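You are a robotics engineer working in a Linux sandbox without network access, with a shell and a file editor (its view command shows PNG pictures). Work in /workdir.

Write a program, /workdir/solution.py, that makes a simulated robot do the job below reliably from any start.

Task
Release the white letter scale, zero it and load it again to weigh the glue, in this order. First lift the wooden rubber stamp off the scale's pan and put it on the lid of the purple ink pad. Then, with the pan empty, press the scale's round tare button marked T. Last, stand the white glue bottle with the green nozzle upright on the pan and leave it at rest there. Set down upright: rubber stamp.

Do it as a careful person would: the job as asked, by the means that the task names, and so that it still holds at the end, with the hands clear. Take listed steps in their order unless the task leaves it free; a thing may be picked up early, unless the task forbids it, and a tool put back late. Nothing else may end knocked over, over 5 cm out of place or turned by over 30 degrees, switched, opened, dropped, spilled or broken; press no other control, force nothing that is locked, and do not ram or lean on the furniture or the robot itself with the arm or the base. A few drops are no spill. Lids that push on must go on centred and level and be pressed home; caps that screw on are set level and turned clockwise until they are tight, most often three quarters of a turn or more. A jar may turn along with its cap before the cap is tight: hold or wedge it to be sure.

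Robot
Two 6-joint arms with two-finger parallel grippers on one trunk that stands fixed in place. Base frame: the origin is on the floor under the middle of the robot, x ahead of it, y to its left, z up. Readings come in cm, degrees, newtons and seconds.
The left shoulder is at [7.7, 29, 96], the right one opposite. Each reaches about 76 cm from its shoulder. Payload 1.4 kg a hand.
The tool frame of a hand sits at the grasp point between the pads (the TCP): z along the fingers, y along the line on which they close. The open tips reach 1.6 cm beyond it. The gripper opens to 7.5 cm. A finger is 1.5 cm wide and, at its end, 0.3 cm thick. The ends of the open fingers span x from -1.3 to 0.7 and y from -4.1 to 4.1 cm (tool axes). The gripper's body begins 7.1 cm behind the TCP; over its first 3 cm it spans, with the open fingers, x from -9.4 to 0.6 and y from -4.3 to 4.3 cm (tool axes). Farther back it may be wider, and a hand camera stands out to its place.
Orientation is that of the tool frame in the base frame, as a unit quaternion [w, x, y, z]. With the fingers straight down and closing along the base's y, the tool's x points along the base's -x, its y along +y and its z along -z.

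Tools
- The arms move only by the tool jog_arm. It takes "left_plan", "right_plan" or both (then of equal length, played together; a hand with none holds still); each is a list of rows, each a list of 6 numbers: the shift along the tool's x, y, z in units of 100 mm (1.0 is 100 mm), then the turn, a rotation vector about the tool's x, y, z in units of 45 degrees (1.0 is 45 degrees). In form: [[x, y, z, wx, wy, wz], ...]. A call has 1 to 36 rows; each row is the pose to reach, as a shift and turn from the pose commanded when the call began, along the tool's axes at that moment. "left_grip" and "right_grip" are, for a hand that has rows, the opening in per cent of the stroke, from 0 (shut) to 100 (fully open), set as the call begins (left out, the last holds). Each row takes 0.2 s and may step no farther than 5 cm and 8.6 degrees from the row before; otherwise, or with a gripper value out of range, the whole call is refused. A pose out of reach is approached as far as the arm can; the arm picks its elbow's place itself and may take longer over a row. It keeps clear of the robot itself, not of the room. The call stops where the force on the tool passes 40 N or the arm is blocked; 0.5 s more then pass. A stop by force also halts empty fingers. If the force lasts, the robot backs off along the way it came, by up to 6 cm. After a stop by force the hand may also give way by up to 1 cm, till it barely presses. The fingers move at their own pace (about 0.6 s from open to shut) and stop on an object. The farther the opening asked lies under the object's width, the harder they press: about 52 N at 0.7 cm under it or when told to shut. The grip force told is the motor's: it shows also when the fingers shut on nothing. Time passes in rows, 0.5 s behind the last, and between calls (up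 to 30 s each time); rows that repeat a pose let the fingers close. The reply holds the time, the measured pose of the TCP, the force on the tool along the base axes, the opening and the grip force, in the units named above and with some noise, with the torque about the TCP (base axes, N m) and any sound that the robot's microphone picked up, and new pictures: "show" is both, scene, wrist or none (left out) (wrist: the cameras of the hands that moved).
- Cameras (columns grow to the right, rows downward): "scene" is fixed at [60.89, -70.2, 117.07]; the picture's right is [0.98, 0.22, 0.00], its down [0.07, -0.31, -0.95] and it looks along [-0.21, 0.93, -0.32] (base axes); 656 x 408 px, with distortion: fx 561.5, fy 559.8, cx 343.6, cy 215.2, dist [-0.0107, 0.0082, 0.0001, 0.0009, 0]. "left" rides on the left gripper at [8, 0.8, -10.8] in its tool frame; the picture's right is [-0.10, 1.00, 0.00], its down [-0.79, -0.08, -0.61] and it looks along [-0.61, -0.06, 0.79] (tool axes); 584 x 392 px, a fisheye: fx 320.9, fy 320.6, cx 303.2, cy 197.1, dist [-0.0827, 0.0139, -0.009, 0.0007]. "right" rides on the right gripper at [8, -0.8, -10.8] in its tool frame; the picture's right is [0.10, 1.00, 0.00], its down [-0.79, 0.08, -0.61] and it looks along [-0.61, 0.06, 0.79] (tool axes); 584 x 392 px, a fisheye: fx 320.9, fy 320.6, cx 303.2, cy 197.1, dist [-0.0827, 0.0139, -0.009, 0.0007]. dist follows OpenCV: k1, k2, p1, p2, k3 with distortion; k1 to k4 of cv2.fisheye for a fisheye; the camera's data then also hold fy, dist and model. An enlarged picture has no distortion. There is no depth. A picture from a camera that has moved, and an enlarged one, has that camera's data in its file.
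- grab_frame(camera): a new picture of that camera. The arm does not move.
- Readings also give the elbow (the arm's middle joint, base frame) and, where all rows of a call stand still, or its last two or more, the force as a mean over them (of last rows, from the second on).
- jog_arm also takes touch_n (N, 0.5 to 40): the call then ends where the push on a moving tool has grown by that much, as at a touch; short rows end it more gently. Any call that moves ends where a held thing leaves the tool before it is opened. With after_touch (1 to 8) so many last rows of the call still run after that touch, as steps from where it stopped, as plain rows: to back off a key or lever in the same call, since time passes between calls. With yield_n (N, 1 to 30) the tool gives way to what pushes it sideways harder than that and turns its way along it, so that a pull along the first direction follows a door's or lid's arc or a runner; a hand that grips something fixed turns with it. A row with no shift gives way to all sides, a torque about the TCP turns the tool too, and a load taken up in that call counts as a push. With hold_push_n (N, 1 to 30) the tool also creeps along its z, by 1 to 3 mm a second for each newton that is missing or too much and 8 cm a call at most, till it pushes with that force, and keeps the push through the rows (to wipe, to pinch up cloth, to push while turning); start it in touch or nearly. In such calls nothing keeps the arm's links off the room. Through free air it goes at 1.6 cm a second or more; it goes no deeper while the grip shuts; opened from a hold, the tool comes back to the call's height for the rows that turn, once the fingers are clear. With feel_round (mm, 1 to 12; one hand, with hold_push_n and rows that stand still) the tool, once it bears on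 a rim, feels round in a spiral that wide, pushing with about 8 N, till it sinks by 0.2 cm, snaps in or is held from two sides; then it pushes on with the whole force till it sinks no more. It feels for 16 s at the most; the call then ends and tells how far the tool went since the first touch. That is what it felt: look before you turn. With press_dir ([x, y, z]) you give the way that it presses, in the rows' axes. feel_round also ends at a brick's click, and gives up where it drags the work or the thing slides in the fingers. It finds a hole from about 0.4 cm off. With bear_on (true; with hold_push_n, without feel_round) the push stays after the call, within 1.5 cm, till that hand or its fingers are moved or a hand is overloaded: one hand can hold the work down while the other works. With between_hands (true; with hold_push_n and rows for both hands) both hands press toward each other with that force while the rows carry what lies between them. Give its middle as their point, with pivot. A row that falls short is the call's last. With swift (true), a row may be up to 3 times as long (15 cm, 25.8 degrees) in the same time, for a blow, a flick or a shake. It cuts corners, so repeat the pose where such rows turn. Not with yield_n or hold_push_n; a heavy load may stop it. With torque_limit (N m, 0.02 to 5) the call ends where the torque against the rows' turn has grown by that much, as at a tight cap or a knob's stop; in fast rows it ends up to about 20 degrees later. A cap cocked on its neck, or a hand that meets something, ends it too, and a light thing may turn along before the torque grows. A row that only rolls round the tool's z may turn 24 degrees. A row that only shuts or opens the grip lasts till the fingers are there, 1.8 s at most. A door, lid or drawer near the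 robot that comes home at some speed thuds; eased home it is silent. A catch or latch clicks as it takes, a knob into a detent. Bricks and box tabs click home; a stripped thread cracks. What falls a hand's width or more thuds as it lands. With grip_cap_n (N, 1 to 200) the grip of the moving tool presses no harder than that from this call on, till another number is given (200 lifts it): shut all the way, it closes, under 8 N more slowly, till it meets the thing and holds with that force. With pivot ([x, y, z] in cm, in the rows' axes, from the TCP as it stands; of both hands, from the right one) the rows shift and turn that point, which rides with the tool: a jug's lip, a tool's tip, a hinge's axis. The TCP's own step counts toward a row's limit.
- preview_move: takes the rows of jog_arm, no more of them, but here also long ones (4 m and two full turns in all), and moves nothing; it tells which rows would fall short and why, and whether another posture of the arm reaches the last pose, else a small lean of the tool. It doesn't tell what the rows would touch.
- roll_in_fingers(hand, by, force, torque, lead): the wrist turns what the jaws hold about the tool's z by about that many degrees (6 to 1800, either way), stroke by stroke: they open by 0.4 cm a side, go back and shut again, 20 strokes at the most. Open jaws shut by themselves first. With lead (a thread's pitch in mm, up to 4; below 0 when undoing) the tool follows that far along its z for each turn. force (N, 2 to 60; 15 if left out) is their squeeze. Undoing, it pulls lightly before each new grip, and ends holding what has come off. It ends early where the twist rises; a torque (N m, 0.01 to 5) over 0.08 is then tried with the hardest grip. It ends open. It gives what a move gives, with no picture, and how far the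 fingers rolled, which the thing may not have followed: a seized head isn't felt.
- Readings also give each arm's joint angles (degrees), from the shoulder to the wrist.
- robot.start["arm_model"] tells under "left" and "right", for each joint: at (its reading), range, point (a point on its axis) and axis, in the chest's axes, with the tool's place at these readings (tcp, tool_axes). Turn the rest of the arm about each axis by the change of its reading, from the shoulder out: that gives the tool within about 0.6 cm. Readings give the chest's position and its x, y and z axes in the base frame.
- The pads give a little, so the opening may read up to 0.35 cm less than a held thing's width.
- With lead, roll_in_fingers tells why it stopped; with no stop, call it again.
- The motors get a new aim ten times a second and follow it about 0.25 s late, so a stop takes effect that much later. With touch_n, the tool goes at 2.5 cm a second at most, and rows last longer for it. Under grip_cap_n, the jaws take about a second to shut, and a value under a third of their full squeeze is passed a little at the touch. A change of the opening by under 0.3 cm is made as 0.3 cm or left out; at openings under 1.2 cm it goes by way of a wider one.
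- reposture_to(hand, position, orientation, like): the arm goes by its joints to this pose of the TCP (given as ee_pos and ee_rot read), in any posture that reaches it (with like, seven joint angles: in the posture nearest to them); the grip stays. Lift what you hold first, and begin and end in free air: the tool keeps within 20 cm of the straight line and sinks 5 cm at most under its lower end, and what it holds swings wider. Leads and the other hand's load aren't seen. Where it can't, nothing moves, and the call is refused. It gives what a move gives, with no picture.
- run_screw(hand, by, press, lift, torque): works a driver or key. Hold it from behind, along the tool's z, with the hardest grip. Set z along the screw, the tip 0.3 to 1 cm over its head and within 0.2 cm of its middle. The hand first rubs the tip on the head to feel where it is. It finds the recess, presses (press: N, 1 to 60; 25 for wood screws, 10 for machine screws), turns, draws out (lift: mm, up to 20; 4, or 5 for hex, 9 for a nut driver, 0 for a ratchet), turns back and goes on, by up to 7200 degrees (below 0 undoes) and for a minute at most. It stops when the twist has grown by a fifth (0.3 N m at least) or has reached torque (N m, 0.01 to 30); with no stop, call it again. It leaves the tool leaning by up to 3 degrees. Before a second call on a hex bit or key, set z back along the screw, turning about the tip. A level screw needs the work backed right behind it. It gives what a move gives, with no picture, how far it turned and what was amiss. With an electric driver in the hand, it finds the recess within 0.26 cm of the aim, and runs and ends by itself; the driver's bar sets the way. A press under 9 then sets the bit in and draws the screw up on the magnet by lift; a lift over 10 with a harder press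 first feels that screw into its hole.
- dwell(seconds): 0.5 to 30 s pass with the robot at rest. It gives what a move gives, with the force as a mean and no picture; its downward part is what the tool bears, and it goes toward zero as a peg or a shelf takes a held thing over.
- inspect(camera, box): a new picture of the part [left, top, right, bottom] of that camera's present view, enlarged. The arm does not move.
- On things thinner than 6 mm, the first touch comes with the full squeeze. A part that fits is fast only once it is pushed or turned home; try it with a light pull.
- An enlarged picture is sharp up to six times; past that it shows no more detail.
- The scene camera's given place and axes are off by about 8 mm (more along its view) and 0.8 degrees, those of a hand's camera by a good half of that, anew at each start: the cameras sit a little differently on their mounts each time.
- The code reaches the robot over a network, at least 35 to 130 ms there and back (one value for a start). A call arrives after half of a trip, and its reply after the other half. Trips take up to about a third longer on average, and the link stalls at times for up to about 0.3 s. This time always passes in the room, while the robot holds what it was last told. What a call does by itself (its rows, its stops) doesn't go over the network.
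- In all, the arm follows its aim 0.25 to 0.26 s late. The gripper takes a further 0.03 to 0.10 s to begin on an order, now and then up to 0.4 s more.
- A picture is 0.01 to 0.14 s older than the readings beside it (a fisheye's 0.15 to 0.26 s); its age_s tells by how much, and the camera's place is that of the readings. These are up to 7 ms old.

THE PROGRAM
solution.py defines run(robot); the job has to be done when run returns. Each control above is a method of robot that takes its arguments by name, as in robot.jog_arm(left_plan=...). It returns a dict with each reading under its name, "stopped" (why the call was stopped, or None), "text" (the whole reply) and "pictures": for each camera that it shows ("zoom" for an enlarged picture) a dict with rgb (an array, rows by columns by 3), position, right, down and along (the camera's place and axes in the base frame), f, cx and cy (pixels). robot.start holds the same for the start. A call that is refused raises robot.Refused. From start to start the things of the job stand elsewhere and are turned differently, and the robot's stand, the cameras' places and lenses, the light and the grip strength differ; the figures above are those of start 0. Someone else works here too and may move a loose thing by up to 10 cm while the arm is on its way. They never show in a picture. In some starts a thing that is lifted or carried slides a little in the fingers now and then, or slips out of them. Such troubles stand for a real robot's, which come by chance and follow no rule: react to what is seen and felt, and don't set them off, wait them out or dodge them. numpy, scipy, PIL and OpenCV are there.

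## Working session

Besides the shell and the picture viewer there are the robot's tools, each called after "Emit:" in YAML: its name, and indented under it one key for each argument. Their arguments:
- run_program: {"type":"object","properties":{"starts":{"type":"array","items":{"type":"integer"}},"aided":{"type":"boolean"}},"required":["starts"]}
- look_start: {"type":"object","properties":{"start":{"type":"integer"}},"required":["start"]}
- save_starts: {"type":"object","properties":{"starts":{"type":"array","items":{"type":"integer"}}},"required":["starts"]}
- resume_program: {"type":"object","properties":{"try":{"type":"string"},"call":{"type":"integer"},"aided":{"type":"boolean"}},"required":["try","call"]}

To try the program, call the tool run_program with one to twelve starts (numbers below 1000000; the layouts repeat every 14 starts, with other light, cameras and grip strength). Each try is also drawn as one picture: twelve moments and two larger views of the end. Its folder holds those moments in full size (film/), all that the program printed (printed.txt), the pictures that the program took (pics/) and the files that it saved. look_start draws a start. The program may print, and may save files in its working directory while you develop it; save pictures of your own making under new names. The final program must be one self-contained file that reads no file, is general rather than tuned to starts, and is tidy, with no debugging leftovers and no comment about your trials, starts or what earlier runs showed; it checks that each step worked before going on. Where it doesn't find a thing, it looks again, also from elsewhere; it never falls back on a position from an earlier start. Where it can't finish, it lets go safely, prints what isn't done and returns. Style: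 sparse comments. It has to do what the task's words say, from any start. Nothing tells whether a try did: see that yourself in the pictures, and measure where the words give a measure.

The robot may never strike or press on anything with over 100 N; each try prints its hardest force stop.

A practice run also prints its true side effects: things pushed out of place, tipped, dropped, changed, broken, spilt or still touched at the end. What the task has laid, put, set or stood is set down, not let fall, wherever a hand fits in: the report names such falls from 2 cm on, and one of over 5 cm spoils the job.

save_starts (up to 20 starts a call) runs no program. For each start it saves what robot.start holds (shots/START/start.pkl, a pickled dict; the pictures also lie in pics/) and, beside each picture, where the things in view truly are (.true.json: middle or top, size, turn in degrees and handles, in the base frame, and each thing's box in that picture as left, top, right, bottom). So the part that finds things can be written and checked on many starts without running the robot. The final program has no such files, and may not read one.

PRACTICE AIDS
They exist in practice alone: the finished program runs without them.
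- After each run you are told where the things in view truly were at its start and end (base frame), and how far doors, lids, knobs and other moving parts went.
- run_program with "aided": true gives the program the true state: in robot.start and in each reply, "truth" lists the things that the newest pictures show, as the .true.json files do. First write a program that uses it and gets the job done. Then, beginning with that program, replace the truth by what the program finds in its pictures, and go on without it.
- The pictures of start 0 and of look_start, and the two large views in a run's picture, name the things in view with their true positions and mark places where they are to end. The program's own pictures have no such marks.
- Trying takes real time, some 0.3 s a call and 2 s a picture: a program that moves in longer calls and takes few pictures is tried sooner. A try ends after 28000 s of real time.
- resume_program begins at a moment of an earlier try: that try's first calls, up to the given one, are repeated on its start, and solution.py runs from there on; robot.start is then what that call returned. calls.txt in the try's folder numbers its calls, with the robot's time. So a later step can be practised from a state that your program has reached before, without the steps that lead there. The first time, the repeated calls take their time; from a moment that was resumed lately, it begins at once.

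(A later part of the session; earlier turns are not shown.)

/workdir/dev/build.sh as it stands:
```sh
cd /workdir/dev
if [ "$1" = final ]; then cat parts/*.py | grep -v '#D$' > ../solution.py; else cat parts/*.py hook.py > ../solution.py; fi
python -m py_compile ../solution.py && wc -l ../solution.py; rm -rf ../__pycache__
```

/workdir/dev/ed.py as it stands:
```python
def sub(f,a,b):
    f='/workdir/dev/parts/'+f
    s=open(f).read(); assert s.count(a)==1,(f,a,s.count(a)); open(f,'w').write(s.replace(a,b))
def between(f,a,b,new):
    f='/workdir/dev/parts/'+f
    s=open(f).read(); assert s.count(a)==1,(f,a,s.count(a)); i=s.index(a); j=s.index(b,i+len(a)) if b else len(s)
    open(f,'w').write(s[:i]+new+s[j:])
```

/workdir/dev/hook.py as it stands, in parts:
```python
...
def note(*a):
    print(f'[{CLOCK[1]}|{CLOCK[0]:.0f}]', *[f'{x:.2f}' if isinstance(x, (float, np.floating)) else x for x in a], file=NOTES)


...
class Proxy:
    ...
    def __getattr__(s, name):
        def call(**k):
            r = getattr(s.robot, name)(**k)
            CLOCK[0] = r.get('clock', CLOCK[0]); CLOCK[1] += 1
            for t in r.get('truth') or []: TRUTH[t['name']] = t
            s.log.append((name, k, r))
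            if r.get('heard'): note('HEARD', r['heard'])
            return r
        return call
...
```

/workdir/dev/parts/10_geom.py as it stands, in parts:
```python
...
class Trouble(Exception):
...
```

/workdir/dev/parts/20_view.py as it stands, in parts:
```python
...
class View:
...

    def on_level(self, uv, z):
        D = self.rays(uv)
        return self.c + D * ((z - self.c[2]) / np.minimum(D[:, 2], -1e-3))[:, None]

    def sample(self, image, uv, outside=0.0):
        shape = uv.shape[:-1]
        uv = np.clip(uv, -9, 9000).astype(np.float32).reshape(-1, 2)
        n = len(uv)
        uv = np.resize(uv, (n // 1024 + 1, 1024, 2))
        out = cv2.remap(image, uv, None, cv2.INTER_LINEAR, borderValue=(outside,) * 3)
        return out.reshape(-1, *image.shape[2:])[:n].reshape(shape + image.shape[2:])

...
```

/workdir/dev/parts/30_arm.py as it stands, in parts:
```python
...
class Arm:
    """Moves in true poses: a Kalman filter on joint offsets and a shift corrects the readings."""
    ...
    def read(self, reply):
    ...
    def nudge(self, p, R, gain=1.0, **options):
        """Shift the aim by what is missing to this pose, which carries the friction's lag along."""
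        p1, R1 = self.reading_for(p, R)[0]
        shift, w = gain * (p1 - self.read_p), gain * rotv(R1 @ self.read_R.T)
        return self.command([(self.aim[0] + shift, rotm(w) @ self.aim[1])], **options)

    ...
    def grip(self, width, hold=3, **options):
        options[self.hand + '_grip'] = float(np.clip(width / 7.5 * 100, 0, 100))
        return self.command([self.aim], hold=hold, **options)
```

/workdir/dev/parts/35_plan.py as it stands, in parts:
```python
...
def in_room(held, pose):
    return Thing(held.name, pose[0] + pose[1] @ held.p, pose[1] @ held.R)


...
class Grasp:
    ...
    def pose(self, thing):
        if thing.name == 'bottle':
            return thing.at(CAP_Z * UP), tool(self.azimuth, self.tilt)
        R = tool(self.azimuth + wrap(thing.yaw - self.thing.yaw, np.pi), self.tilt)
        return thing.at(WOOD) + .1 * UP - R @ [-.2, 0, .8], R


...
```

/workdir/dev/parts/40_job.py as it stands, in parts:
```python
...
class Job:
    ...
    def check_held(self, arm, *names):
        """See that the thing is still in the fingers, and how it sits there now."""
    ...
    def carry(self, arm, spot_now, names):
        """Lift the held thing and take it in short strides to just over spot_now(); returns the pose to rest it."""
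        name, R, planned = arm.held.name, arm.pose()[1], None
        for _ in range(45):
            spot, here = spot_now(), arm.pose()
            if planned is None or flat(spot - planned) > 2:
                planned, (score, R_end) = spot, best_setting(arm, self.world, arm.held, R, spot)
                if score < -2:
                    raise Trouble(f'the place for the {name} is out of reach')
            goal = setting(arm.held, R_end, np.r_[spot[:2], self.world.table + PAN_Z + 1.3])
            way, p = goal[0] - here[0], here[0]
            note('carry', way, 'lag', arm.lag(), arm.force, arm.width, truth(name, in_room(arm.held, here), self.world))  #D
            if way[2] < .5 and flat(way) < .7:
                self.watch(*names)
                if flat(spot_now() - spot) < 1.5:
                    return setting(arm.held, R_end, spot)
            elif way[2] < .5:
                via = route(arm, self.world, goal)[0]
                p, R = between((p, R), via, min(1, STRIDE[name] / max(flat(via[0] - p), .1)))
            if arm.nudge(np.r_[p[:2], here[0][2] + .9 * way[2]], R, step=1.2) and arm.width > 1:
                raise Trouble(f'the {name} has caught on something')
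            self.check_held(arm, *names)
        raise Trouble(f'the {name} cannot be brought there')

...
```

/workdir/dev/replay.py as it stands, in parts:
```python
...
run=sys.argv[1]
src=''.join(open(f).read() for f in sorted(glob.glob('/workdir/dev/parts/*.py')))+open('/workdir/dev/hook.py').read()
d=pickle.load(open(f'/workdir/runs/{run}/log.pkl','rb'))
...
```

```bash
cd /workdir; ls runs | tail -8; grep -n -i -E "TROUBLE|STOP|closed|carry|held|down|plan|HEARD" runs/015_start231/notes.txt | cut -c1-200 | tail -90
```

```text
012_start37
012_start38
012_start40
012_start41
012_start42
015_start215
015_start226
015_start231
9:[13|15] plan stamp 1.51 left 5.20 -27.99 38.00
16:[26|30] closed 5.11 [ 0.11 -0.06  0.11] lag -0.36 [-4.3  2.3  0.3]
17:[26|30] carry [-2.53 15.82  1.31] lag -0.36 [-4.3  2.3  0.3] 5.11 
19:[28|30] held [0.01 0.01 0.08] [-0.1   0.41  0.12] 1.00 0.63
20:[28|30] carry [-2.28 15.7   1.25] lag 0.72 [-2.5  1.1 -1.6] 5.11 
22:[30|32] held [ 0.01 -0.    0.08] [-0.22  0.5  -0.15] 1.00 0.63
23:[30|32] carry [-2.39 15.8   0.64] lag 1.19 [-2.2  0.2 -2.9] 5.11 
25:[32|34] held [ 0.   -0.01  0.08] [-0.28  0.18 -0.15] 1.00 0.63
26:[32|34] carry [-2.65 15.91 -0.45] lag 0.71 [ 7.3 -2.5 -0.5] 5.11 
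28:[34|36] held [0.01 0.01 0.09] [-0.26  0.6  -0.36] 1.00 0.63
29:[34|36] carry [ 0.03 12.36  0.01] lag 0.73 [ 3.9 -1.5 -0.2] 5.11 
31:[36|38] held [ 0.01 -0.01  0.08] [-0.16  0.26 -0.15] 0.98 0.64
32:[36|38] carry [-0.69  8.51 -0.15] lag 0.72 [ 5.2 -1.7 -2.1] 5.11 
34:[38|40] held [-0.01 -0.02  0.08] [-0.02  0.61 -0.12] 1.00 0.64
35:[38|40] carry [-0.29  3.77 -0.16] lag 0.75 [ 1.8 -1.  -1.4] 5.11 
37:[40|43] held [-0.02 -0.02  0.08] [0.12 0.49 0.26] 0.98 0.66
38:[40|43] carry [ 0.02  0.02 -0.06] lag 0.70 [ 4.7  0.1 -2. ] 5.11 
40:[42|45] down [0.26 0.03 1.58] lag -0.29 [-6.1 -0.2  0. ] 
41:[43|46] down [ 0.19 -0.01  1.15] lag -0.46 [-2.5 -0.7  0.7] 
42:[44|47] down [0.02 0.05 0.48] lag -0.40 [-5.3 -0.4  2. ] 
43:[45|48] down [-0.02 -0.   -0.03] lag -0.49 [-0.9 -0.1  1.7] 
44:[46|49] down [ 0.29 -0.04 -0.1 ] lag -1.00 [-1.6  0.2  3.8] 
45:[47|50] down [ 0.47 -0.2  -0.12] lag -1.56 [-2.9  0.1  4.8] 
63:[83|85] HEARD click
67:[88|89] plan bottle 1.73 left 2.85 0.00 72.00
71:[102|109] closed 2.76 [0.08 0.04 0.  ] lag -0.58 [-4.2 -0.1  0.5]
72:[102|109] carry [-14.93  -9.84   3.1 ] lag -0.58 [-4.2 -0.1  0.5] 2.76 
74:[104|110] held [ 0.16 -0.1   0.01] [-0.45 -0.66 -0.31] 0.92 0.34
75:[104|110] carry [-14.73  -9.93   2.87] lag 1.94 [ 0.2 -0.5 -3.9] 2.76 
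76:[105|112] STOP left stopped in row 3 (left hand): the held thing left the tool; the commanded pose is now the measured one [-0.4 -0.9  0.2]
77:[105|112] TROUBLE the bottle has caught on something
78:[106|113] down [-0.02 -0.02  3.39] lag -0.55 [ 0.9 -0.3  1.8] 
79:[107|114] down [ 0.05 -0.02  3.41] lag -1.16 [-0.2 -0.3  2.9] 
80:[108|115] down [ 0.17 -0.05  3.41] lag -1.75 [-4.6  0.8  1.6] 
81:[109|116] down [ 0.21 -0.07  3.43] lag -2.35 [-4.1 -0.1  3.2] 
82:[110|118] down [ 0.29 -0.26  3.39] lag -2.90 [-8.6  2.4  2.1] 
84:[115|124] plan bottle 1.73 left 2.85 0.00 72.00
88:[127|139] closed 2.76 [ 0.04  0.07 -0.01] lag -0.53 [-3.3  1.7  0.6]
89:[127|139] carry [-14.   -10.23   3.1 ] lag -0.53 [-3.3  1.7  0.6] 2.76 
91:[129|140] held [ 0.04 -0.1   0.04] [-0.59 -0.23 -0.36] 0.90 0.35
92:[129|140] carry [-13.7  -10.24   2.89] lag 2.02 [-0.5 -0.4 -4.5] 2.76 
93:[130|142] TROUBLE the bottle has slipped
94:[131|143] down [ 0.16 -0.05  2.56] lag 1.22 [ 3.7 -1.1  0.4] 
95:[132|144] down [ 0.2  -0.09  2.55] lag 0.24 [2.2 1.  1.5] 
96:[133|145] down [ 0.22 -0.09  2.52] lag -0.71 [ 0.4 -0.8  2.6] 
97:[134|146] down [ 0.23 -0.09  2.51] lag -1.28 [ 0.1 -0.1  2.7] 
98:[135|147] down [ 0.26 -0.06  2.48] lag -1.84 [-5.8  1.6  1.8] 
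99:[136|148] down [ 0.27 -0.16  2.44] lag -2.39 [-6.4  0.8  3.9] 
100:[137|149] down [ 0.3  -0.05  2.44] lag -2.97 [-7.9  1.9  2.8] 
102:[142|156] plan bottle 1.73 left 2.85 0.00 72.00
106:[154|170] closed 2.76 [-0.05  0.09 -0.01] lag -0.51 [-3.5  0.9  0.8]
107:[154|170] carry [-12.9  -10.61   3.1 ] lag -0.51 [-3.5  0.9  0.8] 2.76 
109:[156|172] held [-0.08 -0.22 -0.45] [-0.5   0.1  -1.16] 0.91 0.41
110:[156|172] carry [-12.66 -10.68   3.35] lag 2.04 [-0.9 -0.4 -4.6] 2.76 
112:[158|174] held [-0.07 -0.24 -0.01] [-0.59  0.02 -1.19] 0.91 0.42
113:[158|174] carry [-12.15 -10.86   2.06] lag 3.72 [ 1.6 -0.9 -4.5] 2.76 
115:[160|176] held [-0.01 -0.25 -0.02] [ 0.02 -0.18 -1.02] 0.89 0.35
116:[160|176] carry [-12.32 -10.86   0.03] lag 3.54 [ 3.4 -2.  -2.6] 2.76 
118:[162|177] held [ 0.01 -0.25 -0.03] [-0.16 -0.24 -1.07] 0.90 0.36
119:[162|177] carry [-10.6   -9.39  -0.1 ] lag 3.43 [ 7.  -1.3 -3.5] 2.76 
121:[164|179] held [-0.01 -0.25 -0.04] [-0.52 -0.16 -1.21] 0.87 0.43
122:[164|179] carry [-8.78 -7.75  0.04] lag 3.47 [ 6.6 -2.2 -2.6] 2.76 
124:[166|181] held [-0.02 -0.25 -0.01] [-0.7  -0.11 -1.27] 0.88 0.38
125:[166|181] carry [-6.94 -6.09 -0.16] lag 3.32 [10.  -1.9 -4.2] 2.76 
127:[168|183] held [-0.08 -0.24 -0.01] [-0.52  0.07 -1.21] 0.89 0.40
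128:[168|183] carry [-5.01 -4.52 -0.07] lag 3.26 [ 5.5 -2.6 -2.5] 2.76 
130:[170|185] held [-0.   -0.23  0.01] [-1.03 -0.14 -1.33] 0.88 0.38
131:[170|185] carry [-3.24 -2.85 -0.1 ] lag 3.16 [-0.8  1.3 -2.6] 2.76 
133:[172|187] held [ 0.04 -0.23 -0.  ] [-0.72 -0.32 -1.18] 0.85 0.36
134:[172|187] carry [-1.32 -1.25 -0.09] lag 3.08 [ 4.5 -2.8 -3. ] 2.76 
136:[174|189] held [ 0.04 -0.25 -0.01] [-0.63 -0.35 -1.21] 0.88 0.37
137:[174|189] carry [ 0.02  0.07 -0.24] lag 2.86 [ 4.6 -2.3 -3.3] 2.76 
139:[176|191] down [0.01 0.09 1.5 ] lag 1.91 [-1.1  0.5 -0.2] 
140:[177|192] down [-0.02  0.08  0.97] lag 1.44 [-0.5 -0.6  1.8] 
141:[178|193] down [-0.06  0.05 -0.15] lag 1.56 [-0.6  0.8  1. ] 
142:[179|194] down [ 0.23 -0.07 -0.44] lag 0.87 [ 1.3 -1.1  0.8] 
143:[180|195] down [ 0.27 -0.34 -0.4 ] lag -0.14 [ 1.4 -0.9  2.5] 
144:[181|196] down [ 0.35 -0.24 -0.44] lag -0.67 [-3.9  2.1  1.2] 
145:[182|197] down [ 0.4  -0.19 -0.47] lag -1.23 [-2.   1.3  4.3] 
```

```bash
cd /workdir; cat dev/w4.py; cat dev/ed.py; ls dev; ls runs/015_start231
```

```text
import sys,glob,re
for f in sorted(sum([glob.glob(f'/workdir/runs/{a}*/notes.txt') for a in sys.argv[1:]],[])):
    L=open(f).read().splitlines();o=[]
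    for l in L:
        if re.search('TROUBLE|STOP|tight|LYING|HEARD (?!click)',l): o.append(l[:110])
        m=re.search(r'held \[([^\]]*)\]',l)
        if m and max(abs(float(x)) for x in m.group(1).split())>.4: o.append(l[:80])
    print(f.split('/')[3],'unseen',sum('held unseen' in l for l in L),*o,sep=' | ')
def sub(f,a,b):
    f='/workdir/dev/parts/'+f
    s=open(f).read(); assert s.count(a)==1,(f,a,s.count(a)); open(f,'w').write(s.replace(a,b))
def between(f,a,b,new):
    f='/workdir/dev/parts/'+f
    s=open(f).read(); assert s.count(a)==1,(f,a,s.count(a)); i=s.index(a); j=s.index(b,i+len(a)) if b else len(s)
    open(f,'w').write(s[:i]+new+s[j:])
a.png
b.png
base.py
build.sh
c.png
e1.py
e2.py
e3.py
ed.py
hook.py
keep.pkl
keep2.pkl
m0.png
m1.png
m2.png
m3.png
mont.py
off.py
parts
redo.py
replay.py
t1.py
t10.py
t11.py
t12.py
t13.py
t14.py
t15.py
t16.py
t17.py
t18.py
t2.py
t3.py
t4.py
t5.py
t6.py
t7.py
t8.py
t8b.py
t8c.py
t9.py
table.py
v1.py
v2.py
v3.py
v4.py
v5.py
v6.py
v7.py
vis.py
w1.py
w2.py
w3.py
w4.py
w5.py
w6.py
w7.py
w8.py
calls.txt
film
film.png
log.pkl
notes.txt
pics
printed.txt
solution.py
```

```bash
cd /workdir/dev; python - <<'E'
from ed import *
sub('40_job.py',"""            if arm.nudge(np.r_[p[:2], here[0][2] + .9 * way[2]], R, step=1.2) and arm.width > 1:
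                raise Trouble(f'the {name} has caught on something')
            self.check_held(arm, *names)
""","""            stopped = arm.nudge(np.r_[p[:2], here[0][2] + .9 * way[2]], R, step=1.2)
            self.check_held(arm, *names)
            if stopped:
                raise Trouble(f'the {name} has slipped or caught on something')
""")
E
cp hook.py hook_plain.py
python - <<'E'
s=open('/workdir/dev/hook.py').read()
s=s.replace("            s.log.append((name, k, r))\n","            s.log.append((name, k, r))\n            if 'scene' in (r.get('pictures') or {}): r['pictures']['scene']['rgb'] = np.random.default_rng(0).integers(60, 70, np.shape(r['pictures']['scene']['rgb'])).astype(np.uint8)\n")
open('/workdir/dev/hook.py','w').write(s)
E
sh build.sh
```

```text
1454 ../solution.py
```

Emit:
run_program:
  starts: [2,7,11]
  aided: true

```text
start 2: the program ran to its end; ended at 162 s after 160 calls; force stops 0; side effects: none; picture: runs/016_start2/film.png
truly, at the start (base frame, cm): rubber stamp middle [58.5, 1.9, 79.2], turned 134.0 degrees; ink pad middle [59.0, 16.3, 76.6], turned -61.0 degrees; letter scale tare button middle [49.4, -14.9, 77.9], slid to -0.0 (shut 0.0, open 0.2); glue bottle middle [70.7, -4.7, 84.2], turned 69.0 degrees; letter scale pan top [52.9, -3.7, 77.8], turned -45.0 degrees; left table drawer middle [29.5, 25.2, 66.4], slid to 0.0 (shut 0.0, open 31.0); ink pad lid middle [59.2, 16.4, 77.4], turned to -0.0 degrees (shut 0.0, open 125.0); letter scale middle [51.6, -4.9, 76.9], turned -45.0 degrees; long thin paper wedge middle [62.1, 29.4, 76.0], its own corners [[57.3, 28.0, 76.0], [57.9, 26.7, 76.0], [66.7, 31.4, 76.0], [66.3, 31.7, 76.0]], 100% lying open; long wide paper wedge middle [62.5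, 30.8, 76.0], its own corners [[57.1, 30.0, 76.1], [57.2, 28.1, 76.0], [67.8, 32.6, 76.1], [57.1, 30.0, 76.1]], 100% lying open; letter middle [36.1, 50.2, 76.0], its own corners [[25.3, 45.5, 76.0], [33.3, 38.8, 76.0], [46.8, 54.9, 76.0], [38.8, 61.6, 76.0]], 100% lying open; paper scrap middle [62.7, 33.3, 76.0], its own corners [[61.9, 33.1, 76.0], [62.0, 31.9, 76.0], [63.4, 34.1, 76.0], [63.4, 34.2, 76.0]], 100% lying open; paper strip middle [61.5, 35.5, 76.0], its own corners [[58.9, 35.3, 76.0], [63.7, 34.3, 76.0], [64.1, 36.0, 76.0], [59.2, 36.5, 76.0]], 100% lying open; paper strip middle [63.4, 32.9, 76.0], its own corners [[61.4, 30.9, 76.0], [61.4, 30.9, 76.0], [65.1, 34.5, 76.0], [63.4, 33.8, 76.0]], 100% lying open; paper scrap middle [64.3, 32.0, 76.0], its own corners [[63.6, 31.9, 76.0], [63.6, 31.9, 76.0], [64.8, 31.9, 76.0], [64.0, 32.6, 76.0]], 100% lying open
truly, at the end (base frame, cm): rubber stamp middle [59.3, 16.5, 78.9], turned 136.0 degrees; ink pad middle [59.0, 16.3, 76.6], turned -61.0 degrees; letter scale tare button middle [49.4, -14.9, 77.9], slid to -0.0 (shut 0.0, open 0.2); glue bottle middle [53.2, -3.4, 86.0], turned 62.0 degrees; letter scale pan top [52.9, -3.7, 77.8], turned -45.0 degrees; letter middle [36.1, 50.2, 76.0], its own corners [[25.3, 45.5, 76.0], [33.3, 38.8, 76.0], [46.8, 54.9, 76.0], [38.8, 61.6, 76.0]], 100% lying open; left table drawer middle [29.5, 25.2, 66.4], slid to 0.0 (shut 0.0, open 31.0); glue nozzle middle [53.2, -3.4, 95.3], turned to 0.0 degrees (shut 0.0, open 180.0); chrysanthemum spray middle [55.9, 38.3, 78.2], turned -45.0 degrees; long wide paper wedge middle [62.5, 30.8, 76.0], its own corners [[57.1, 30.0, 76.1], [57.2, 28.1, 76.0], [67.8, 32.6, 76.1], [57.1, 30.0, 76.1]], 100% lying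 open; long thin paper wedge middle [62.1, 29.4, 76.0], its own corners [[57.3, 28.0, 76.0], [57.9, 26.7, 76.0], [66.7, 31.4, 76.0], [66.3, 31.7, 76.0]], 100% lying open; letter scale middle [51.6, -4.9, 76.9], turned -45.0 degrees; paper strip middle [61.5, 35.5, 76.0], its own corners [[58.9, 35.3, 76.0], [63.7, 34.3, 76.0], [64.1, 36.0, 76.0], [59.2, 36.5, 76.0]], 100% lying open; ink pad lid middle [59.2, 16.4, 77.4], turned to -0.0 degrees (shut 0.0, open 125.0); paper scrap middle [62.7, 33.3, 76.0], its own corners [[61.9, 33.1, 76.0], [62.0, 31.9, 76.0], [63.4, 34.1, 76.0], [63.4, 34.2, 76.0]], 100% lying open; paper strip middle [63.4, 32.9, 76.0], its own corners [[61.4, 30.9, 76.0], [61.4, 30.9, 76.0], [65.1, 34.5, 76.0], [63.4, 33.8, 76.0]], 100% lying open
truly, parts that move: letter scale tare button slides from 0 (shut) to 2 (open) mm: -0 at the start, -0 to 2 on the way, -0 at the end; left table drawer slides from 0 (shut) to 310 (open) mm: 0 at the start, 0 to 0 on the way, 0 at the end; ink pad lid turns from 0 (shut) to 125 (open) degrees: -0 at the start, -0 to -0 on the way, -0 at the end; glue nozzle turns from 0 (shut) to 180 (open) degrees: 0 at the start, 0 to 0 on the way, 0 at the end; right table drawer slides from 0 (shut) to 310 (open) mm: 0 at the start, 0 to 0 on the way, 0 at the end
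Done.

start 7: the program ran to its end; ended at 167 s after 170 calls; force stops 0; side effects: none; picture: runs/016_start7/film.png
truly, at the start (base frame, cm): rubber stamp middle [57.8, 6.6, 79.2], turned -141.0 degrees; ink pad middle [55.2, 22.7, 76.6], turned 128.0 degrees; letter scale tare button middle [49.4, -7.8, 77.9], slid to -0.0 (shut 0.0, open 0.2); glue bottle middle [67.9, 12.8, 84.2], turned 161.0 degrees; letter scale pan top [52.9, 3.4, 77.8], turned -45.0 degrees; letter scale middle [51.6, 2.1, 76.9], turned -45.0 degrees; ink pad lid middle [55.1, 22.6, 77.4], turned to -0.0 degrees (shut 0.0, open 125.0); left table drawer middle [29.4, 32.3, 66.4], slid to 0.0 (shut 0.0, open 31.0); glue nozzle middle [67.9, 12.8, 93.5], turned to 0.0 degrees (shut 0.0, open 180.0)
truly, at the end (base frame, cm): rubber stamp middle [55.7, 22.8, 78.9], turned -128.0 degrees; ink pad middle [55.2, 22.7, 76.6], turned 128.0 degrees; letter scale tare button middle [49.4, -7.8, 77.9], slid to -0.0 (shut 0.0, open 0.2); glue bottle middle [54.2, 3.1, 86.0], turned 164.0 degrees; letter scale pan top [52.9, 3.4, 77.8], turned -45.0 degrees; left table drawer middle [29.4, 32.3, 66.4], slid to 0.0 (shut 0.0, open 31.0); letter middle [36.0, 57.3, 76.0], its own corners [[25.3, 52.6, 76.0], [33.3, 45.9, 76.0], [46.8, 62.0, 76.0], [38.8, 68.7, 76.0]], 100% lying open; ink pad lid middle [55.1, 22.6, 77.4], turned to -0.0 degrees (shut 0.0, open 125.0); glue nozzle middle [54.2, 3.1, 95.3], turned to 0.0 degrees (shut 0.0, open 180.0); long wide paper wedge middle [62.5, 37.9, 76.0], its own corners [[57.1, 37.1, 76.1], [57.2, 35.2, 76.0], [67.7, 39.7, 76.1], [57.1, 37.1, 76.1]], 100% lying open; long thin paper wedge middle [62.0, 36.5, 76.0], its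 own corners [[57.3, 35.1, 76.0], [57.9, 33.8, 76.0], [66.7, 38.5, 76.0], [66.3, 38.8, 76.0]], 100% lying open; paper strip middle [61.5, 42.6, 76.0], its own corners [[58.9, 42.4, 76.0], [63.7, 41.4, 76.0], [64.1, 43.1, 76.0], [59.2, 43.6, 76.0]], 100% lying open; chrysanthemum spray middle [55.9, 45.4, 78.2], turned -45.0 degrees; paper strip middle [63.4, 40.0, 76.0], its own corners [[61.4, 38.0, 76.0], [61.4, 38.0, 76.0], [65.1, 41.6, 76.0], [63.4, 40.9, 76.0]], 100% lying open
truly, parts that move: letter scale tare button slides from 0 (shut) to 2 (open) mm: -0 at the start, -0 to 2 on the way, -0 at the end; ink pad lid turns from 0 (shut) to 125 (open) degrees: -0 at the start, -0 to -0 on the way, -0 at the end; left table drawer slides from 0 (shut) to 310 (open) mm: 0 at the start, 0 to 0 on the way, 0 at the end; glue nozzle turns from 0 (shut) to 180 (open) degrees: 0 at the start, 0 to 0 on the way, 0 at the end; right table drawer slides from 0 (shut) to 310 (open) mm: 0 at the start, 0 to 0 on the way, 0 at the end
Setback: the stamp has moved.
Done.

start 11: the program ran to its end; ended at 151 s after 153 calls; force stops 0; side effects: none; picture: runs/016_start11/film.png
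truly, at the start (base frame, cm): rubber stamp middle [47.4, 5.5, 79.2], turned 126.0 degrees; ink pad middle [56.5, 21.0, 76.6], turned -42.0 degrees; letter scale tare button middle [45.9, -11.4, 77.9], slid to -0.0 (shut 0.0, open 0.2); glue bottle middle [63.6, 10.7, 84.2], turned 30.0 degrees; letter scale pan top [49.4, -0.1, 77.8], turned -45.0 degrees; letter scale middle [48.1, -1.4, 76.9], turned -45.0 degrees; glue nozzle middle [63.6, 10.7, 93.5], turned to 0.0 degrees (shut 0.0, open 180.0); ink pad lid middle [56.6, 21.1, 77.4], turned to -0.0 degrees (shut 0.0, open 125.0); left table drawer middle [25.9, 28.8, 66.4], slid to 0.0 (shut 0.0, open 31.0); long thin paper wedge middle [58.5, 33.0, 76.0], its own corners [[53.8, 31.5, 76.0], [54.4, 30.3, 76.0], [63.1, 35.0, 76.0], [62.7, 35.2, 76.0]], 100% lying open; long wide paper wedge middle [58.9, 34.4, 76.0], its own corners [[53.6, 33.5, 76.1], [53.7, 31.6, 76.0], [64.2, 36.2, 76.1], [53.6, 33.5, 76.1]], 100% lying open; paper strip middle [59.9, 36.5, 76.0], its own corners [[57.8, 34.5, 76.0], [57.8, 34.5, 76.0], [61.5, 38.1, 76.0], [59.9, 37.4, 76.0]], 100% lying open; paper strip middle [58.0, 39.1, 76.0], its own corners [[55.4, 38.8, 76.0], [60.2, 37.9, 76.0], [60.6, 39.5, 76.0], [55.7, 40.1, 76.0]], 100% lying open
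truly, at the end (base frame, cm): rubber stamp middle [56.8, 20.9, 78.9], turned 141.0 degrees; ink pad middle [56.5, 21.0, 76.6], turned -42.0 degrees; letter scale tare button middle [45.9, -11.4, 77.9], slid to -0.0 (shut 0.0, open 0.2); glue bottle middle [49.7, 0.4, 86.0], turned 29.0 degrees; letter scale pan top [49.4, -0.1, 77.8], turned -45.0 degrees; letter middle [32.5, 53.8, 76.0], its own corners [[21.7, 49.1, 76.0], [29.8, 42.3, 76.0], [43.3, 58.4, 76.0], [35.2, 65.2, 76.0]], 100% lying open; left table drawer middle [25.9, 28.8, 66.4], slid to 0.0 (shut 0.0, open 31.0); glue nozzle middle [49.7, 0.4, 95.3], turned to 0.0 degrees (shut 0.0, open 180.0); long wide paper wedge middle [58.9, 34.4, 76.0], its own corners [[53.6, 33.5, 76.1], [53.7, 31.6, 76.0], [64.2, 36.2, 76.1], [53.6, 33.5, 76.1]], 100% lying open; long thin paper wedge middle [58.5, 33.0, 76.0], its own corners [[53.8, 31.5, 76.0], [54.4, 30.3, 76.0], [63.1, 35.0, 76.0], [62.7, 35.2, 76.0]], 100% lying open; ink pad lid middle [56.6, 21.1, 77.4], turned to -0.0 degrees (shut 0.0, open 125.0); chrysanthemum spray middle [52.3, 41.9, 78.2], turned -45.0 degrees; paper strip middle [58.0, 39.1, 76.0], its own corners [[55.4, 38.8, 76.0], [60.2, 37.9, 76.0], [60.6, 39.5, 76.0], [55.7, 40.1, 76.0]], 100% lying open; paper scrap middle [59.1, 36.9, 76.0], its own corners [[58.4, 36.7, 76.0], [58.4, 35.4, 76.0], [59.9, 37.7, 76.0], [59.9, 37.8, 76.0]], 100% lying open; paper strip middle [59.9, 36.5, 76.0], its own corners [[57.8, 34.5, 76.0], [57.8, 34.5, 76.0], [61.5, 38.1, 76.0], [59.9, 37.4, 76.0]], 100% lying open; paper scrap middle [60.7, 35.6, 76.0], its own corners [[60.0, 35.4, 76.0], [60.0, 35.4, 76.0], [61.2, 35.4, 76.0], [60.4, 36.2, 76.0]], 100% lying open
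truly, parts that move: letter scale tare button slides from 0 (shut) to 2 (open) mm: -0 at the start, -0 to 2 on the way, -0 at the end; glue nozzle turns from 0 (shut) to 180 (open) degrees: 0 at the start, 0 to 0 on the way, 0 at the end; ink pad lid turns from 0 (shut) to 125 (open) degrees: -0 at the start, -0 to -0 on the way, -0 at the end; left table drawer slides from 0 (shut) to 310 (open) mm: 0 at the start, 0 to 0 on the way, 0 at the end; right table drawer slides from 0 (shut) to 310 (open) mm: 0 at the start, 0 to 0 on the way, 0 at the end
Done.
```

View /workdir/runs/016_start7/film.png

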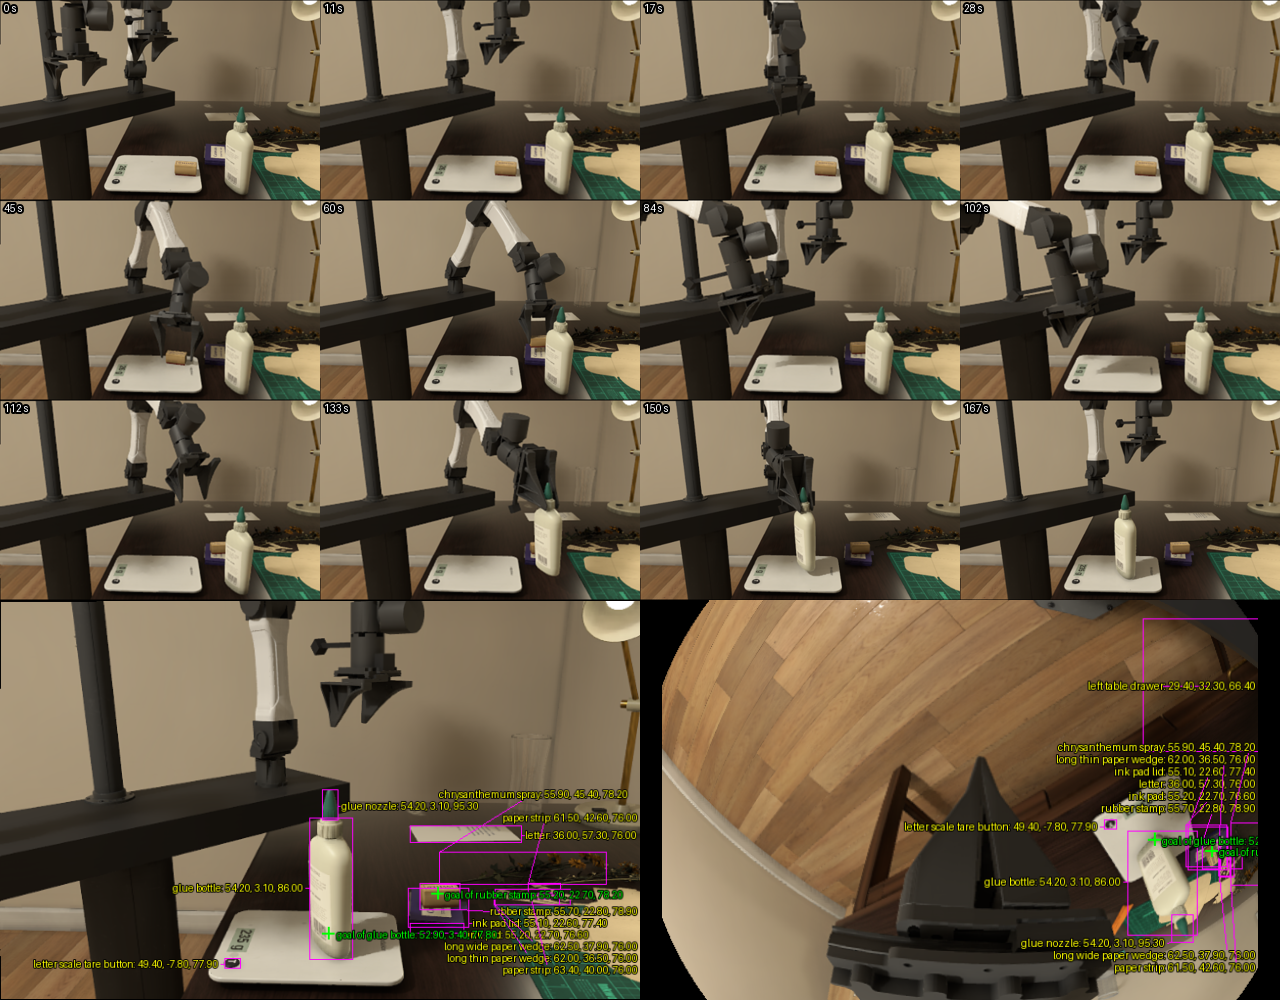

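```bash
cd /workdir; cp dev/hook_plain.py dev/hook.py; python dev/w4.py 016; cut -c1-170 runs/016_start7/notes.txt | head -40
```

```text
016_start11 | unseen | 0
016_start2 | unseen | 0
016_start7 | unseen | 0 | [30|32] TROUBLE the stamp has moved | [125|127] held [-0.05 -0.17 -0.54] [-0.02  0.02 -0.69] 0.83 0.27 | [129|130] tight route 0.70 | [131|133] held [ 0.07 -0.05  0.44] [-0.58 -0.32 -0.06] 0.93 0.25 | [137|138] tight route 0.69
[1|0] look scene ok0 bottle=NONE pad=NONE stamp=NONE
[4|4] look scene ok0 bottle=NONE pad=NONE stamp=NONE
[6|7] look right ok1 e2.3
[8|11] look scene ok0 pad=NONE
[9|11] look scene ok0 pad=NONE
[12|15] look left ok1 e3.9
[15|17] tips left [-0.59  0.43  0.07] 0.00 [0.59 0.61]
[15|17] look left ok1 e4.2
[17|19] look left ok1 pad=[53.9 22.7 75.6] y128 a0.95 s0.99 e4.0
[18|19] look left ok1 bottle=NONE e4.1
[19|19] look scene ok0 bottle=NONE
[21|23] look scene ok0 bottle=NONE
[23|25] look left ok1 bottle=[67.  12.6 75.6] y161 a0.99 s0.67 e3.9
[24|25] rubber [-0.6  -2.85 -2.34 -0.45]
[24|25] look left ok1 stamp=[56.6  6.7 77.4] y39 a0.89 s1.00 e3.8
[24|25] plan stamp 1.53 left 5.20 -26.75 38.00
[27|30] rubber [-0.04 -2.27 -2.08 -0.3 ]
[27|30] look left ok1 stamp=[56.7  6.6 77.4] y38 a0.96 s1.00 e2.6
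[30|32] rubber [ 0.4  -1.72 -1.9  -0.26]
[30|32] look left ok1 stamp=[51.2  8.8 77.4] y32 a1.00 s1.00 e2.6
[30|32] TROUBLE the stamp has moved
[33|37] rubber [-0.25 -2.23 -2.34 -0.4 ]
[33|37] look left ok1 stamp=[51.2  8.9 77.4] y32 a0.99 s1.00 e2.5
[33|37] plan stamp 1.46 left 5.20 -33.01 38.00
[36|39] rubber [ 0.04 -2.24 -2.03 -0.29]
[36|39] look left ok1 stamp=[51.   9.1 77.4] y32 a0.99 s1.00 e2.7
[39|42] rubber [ 0.47 -2.06 -1.73 -0.18]
[39|42] look left ok1 stamp=[50.9  9.1 77.4] y32 a1.00 s1.00 e3.0
[41|44] rubber [ 0.8  -2.24 -1.38 -0.07]
[41|44] look left ok1 stamp=[50.9  9.1 77.4] y32 a1.00 s1.00 e2.9
[44|48] closed 5.12 [0.11 0.01 0.08] lag -0.38 [-2.8  1.4  1.1]
[44|48] carry [ 2.8  13.4   1.32] lag -0.38 [-2.8  1.4  1.1] 5.12 z 1.78 true 1.90
[46|49] look left ok1 pad=[53.8 23.1 75.6] y127 a0.87 s0.28 e2.9
[46|49] held [0.   0.02 0.03] [0.38 0.66 0.73] 1.00 0.63
[46|49] carry [ 2.93 13.67  1.35] lag 0.78 [-0.7  1.  -3.3] 5.12 z 1.75 true 1.80
[48|51] look left ok1 pad=[53.9 23.  75.6] y127 a0.89 s0.26 e2.8
[48|51] held [-0.01 -0.    0.02] [0.31 0.13 0.48] 1.00 0.64
[48|51] carry [ 2.92 13.75  0.23] lag 0.84 [-1.6  0.5 -3.1] 5.12 z 2.86 true 3.00
[50|53] look left ok1 pad=[53.8 23.3 75.6] y128 a0.89 s0.50 e2.8
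[50|53] held [-0.   -0.01  0.03] [ 0.16 -0.16  0.6 ] 0.98 0.64
```

```bash
cd /workdir; sh dev/build.sh final; awk 'length>120{print FILENAME": "FNR": "length}' solution.py; grep -n "#" solution.py; python -m pyflakes solution.py 2>&1 | head; python - <<'E'
import ast,re,collections
s=open('/workdir/solution.py').read()
t=ast.parse(s)
names=set()
for n in ast.walk(t):
    if isinstance(n,(ast.FunctionDef,ast.ClassDef)): names.add(n.name)
    if isinstance(n,ast.Assign):
        for x in n.targets:
            for y in ast.walk(x):
                if isinstance(y,ast.Name): names.add(y.id)
                if isinstance(y,ast.Attribute): names.add(y.attr)
    if isinstance(n,ast.arg): names.add(n.arg)
for n in sorted(names):
    c=len(re.findall(r'\b'+n+r'\b',s))
    if c<2: print('once',n)
print(re.findall(r'\n\n\n\n+\S+',s))
E
grep -n -B3 "^def \|^class " solution.py | grep -c . ; python -m pycodestyle --max-line-length=120 solution.py 2>&1 | head
```

```text
1370 ../solution.py
101:# Shapes, each from the middle of its foot. A part is (convex points, map that is high inside, samples).
437:# Boxes to keep off: half length and width, bottom, top, margin.
658:        if thing.name == 'bottle':  # between the fingers the nozzle is in deep shade
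1130:        if self.setbacks not in (3, 5):  # the scene camera may be what misleads
python3.13: No module named pyflakes
once __getitem__
once on_level
once run
['\n\n\n\n@functools.lru_cache(None)']
265
python3.13: No module named pycodestyle
```

```bash
cd /workdir/dev; python - <<'E'
from ed import *
between('20_view.py',"    def on_level(self, uv, z):","    def sample(","")
s=open('parts/30_arm.py').read().rstrip('\n')+'\n'
open('parts/30_arm.py','w').write(s)
s=open('parts/35_plan.py').read()
print(repr(s[:60]))
open('parts/35_plan.py','w').write('\n\n'+s.lstrip('\n'))
E
cat hook_plain.py - > hook.py <<'E'


_carry, _nudge = Job.carry, Arm.nudge
DROP = {}


def carry(job, arm, *a):
    if not DROP:
        rng = np.random.default_rng(int(np.asarray(job.robot.start['pictures']['scene']['rgb']).sum()))
        DROP.update(stamp=int(rng.integers(4, 8)), bottle=int(rng.integers(4, 10)))
    DROP['on'] = True
    try:
        return _carry(job, arm, *a)
    finally:
        DROP['on'] = False


def nudge(arm, *a, **k):
    if DROP.get('on') and arm.held:
        DROP[arm.held.name] -= 1
        if DROP[arm.held.name] == 0:
            note('TROUBLE TEST DROP', arm.held.name, in_room(arm.held, arm.pose()).p)
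            arm.grip(arm.width + .6, hold=0)
            arm.grip(0, hold=2)
    return _nudge(arm, *a, **k)


Job.carry, Arm.nudge = carry, nudge
E
sh build.sh
```

```text
'\n\n@functools.lru_cache(None)\ndef hand_points(width):\n    out'
1476 ../solution.py
```

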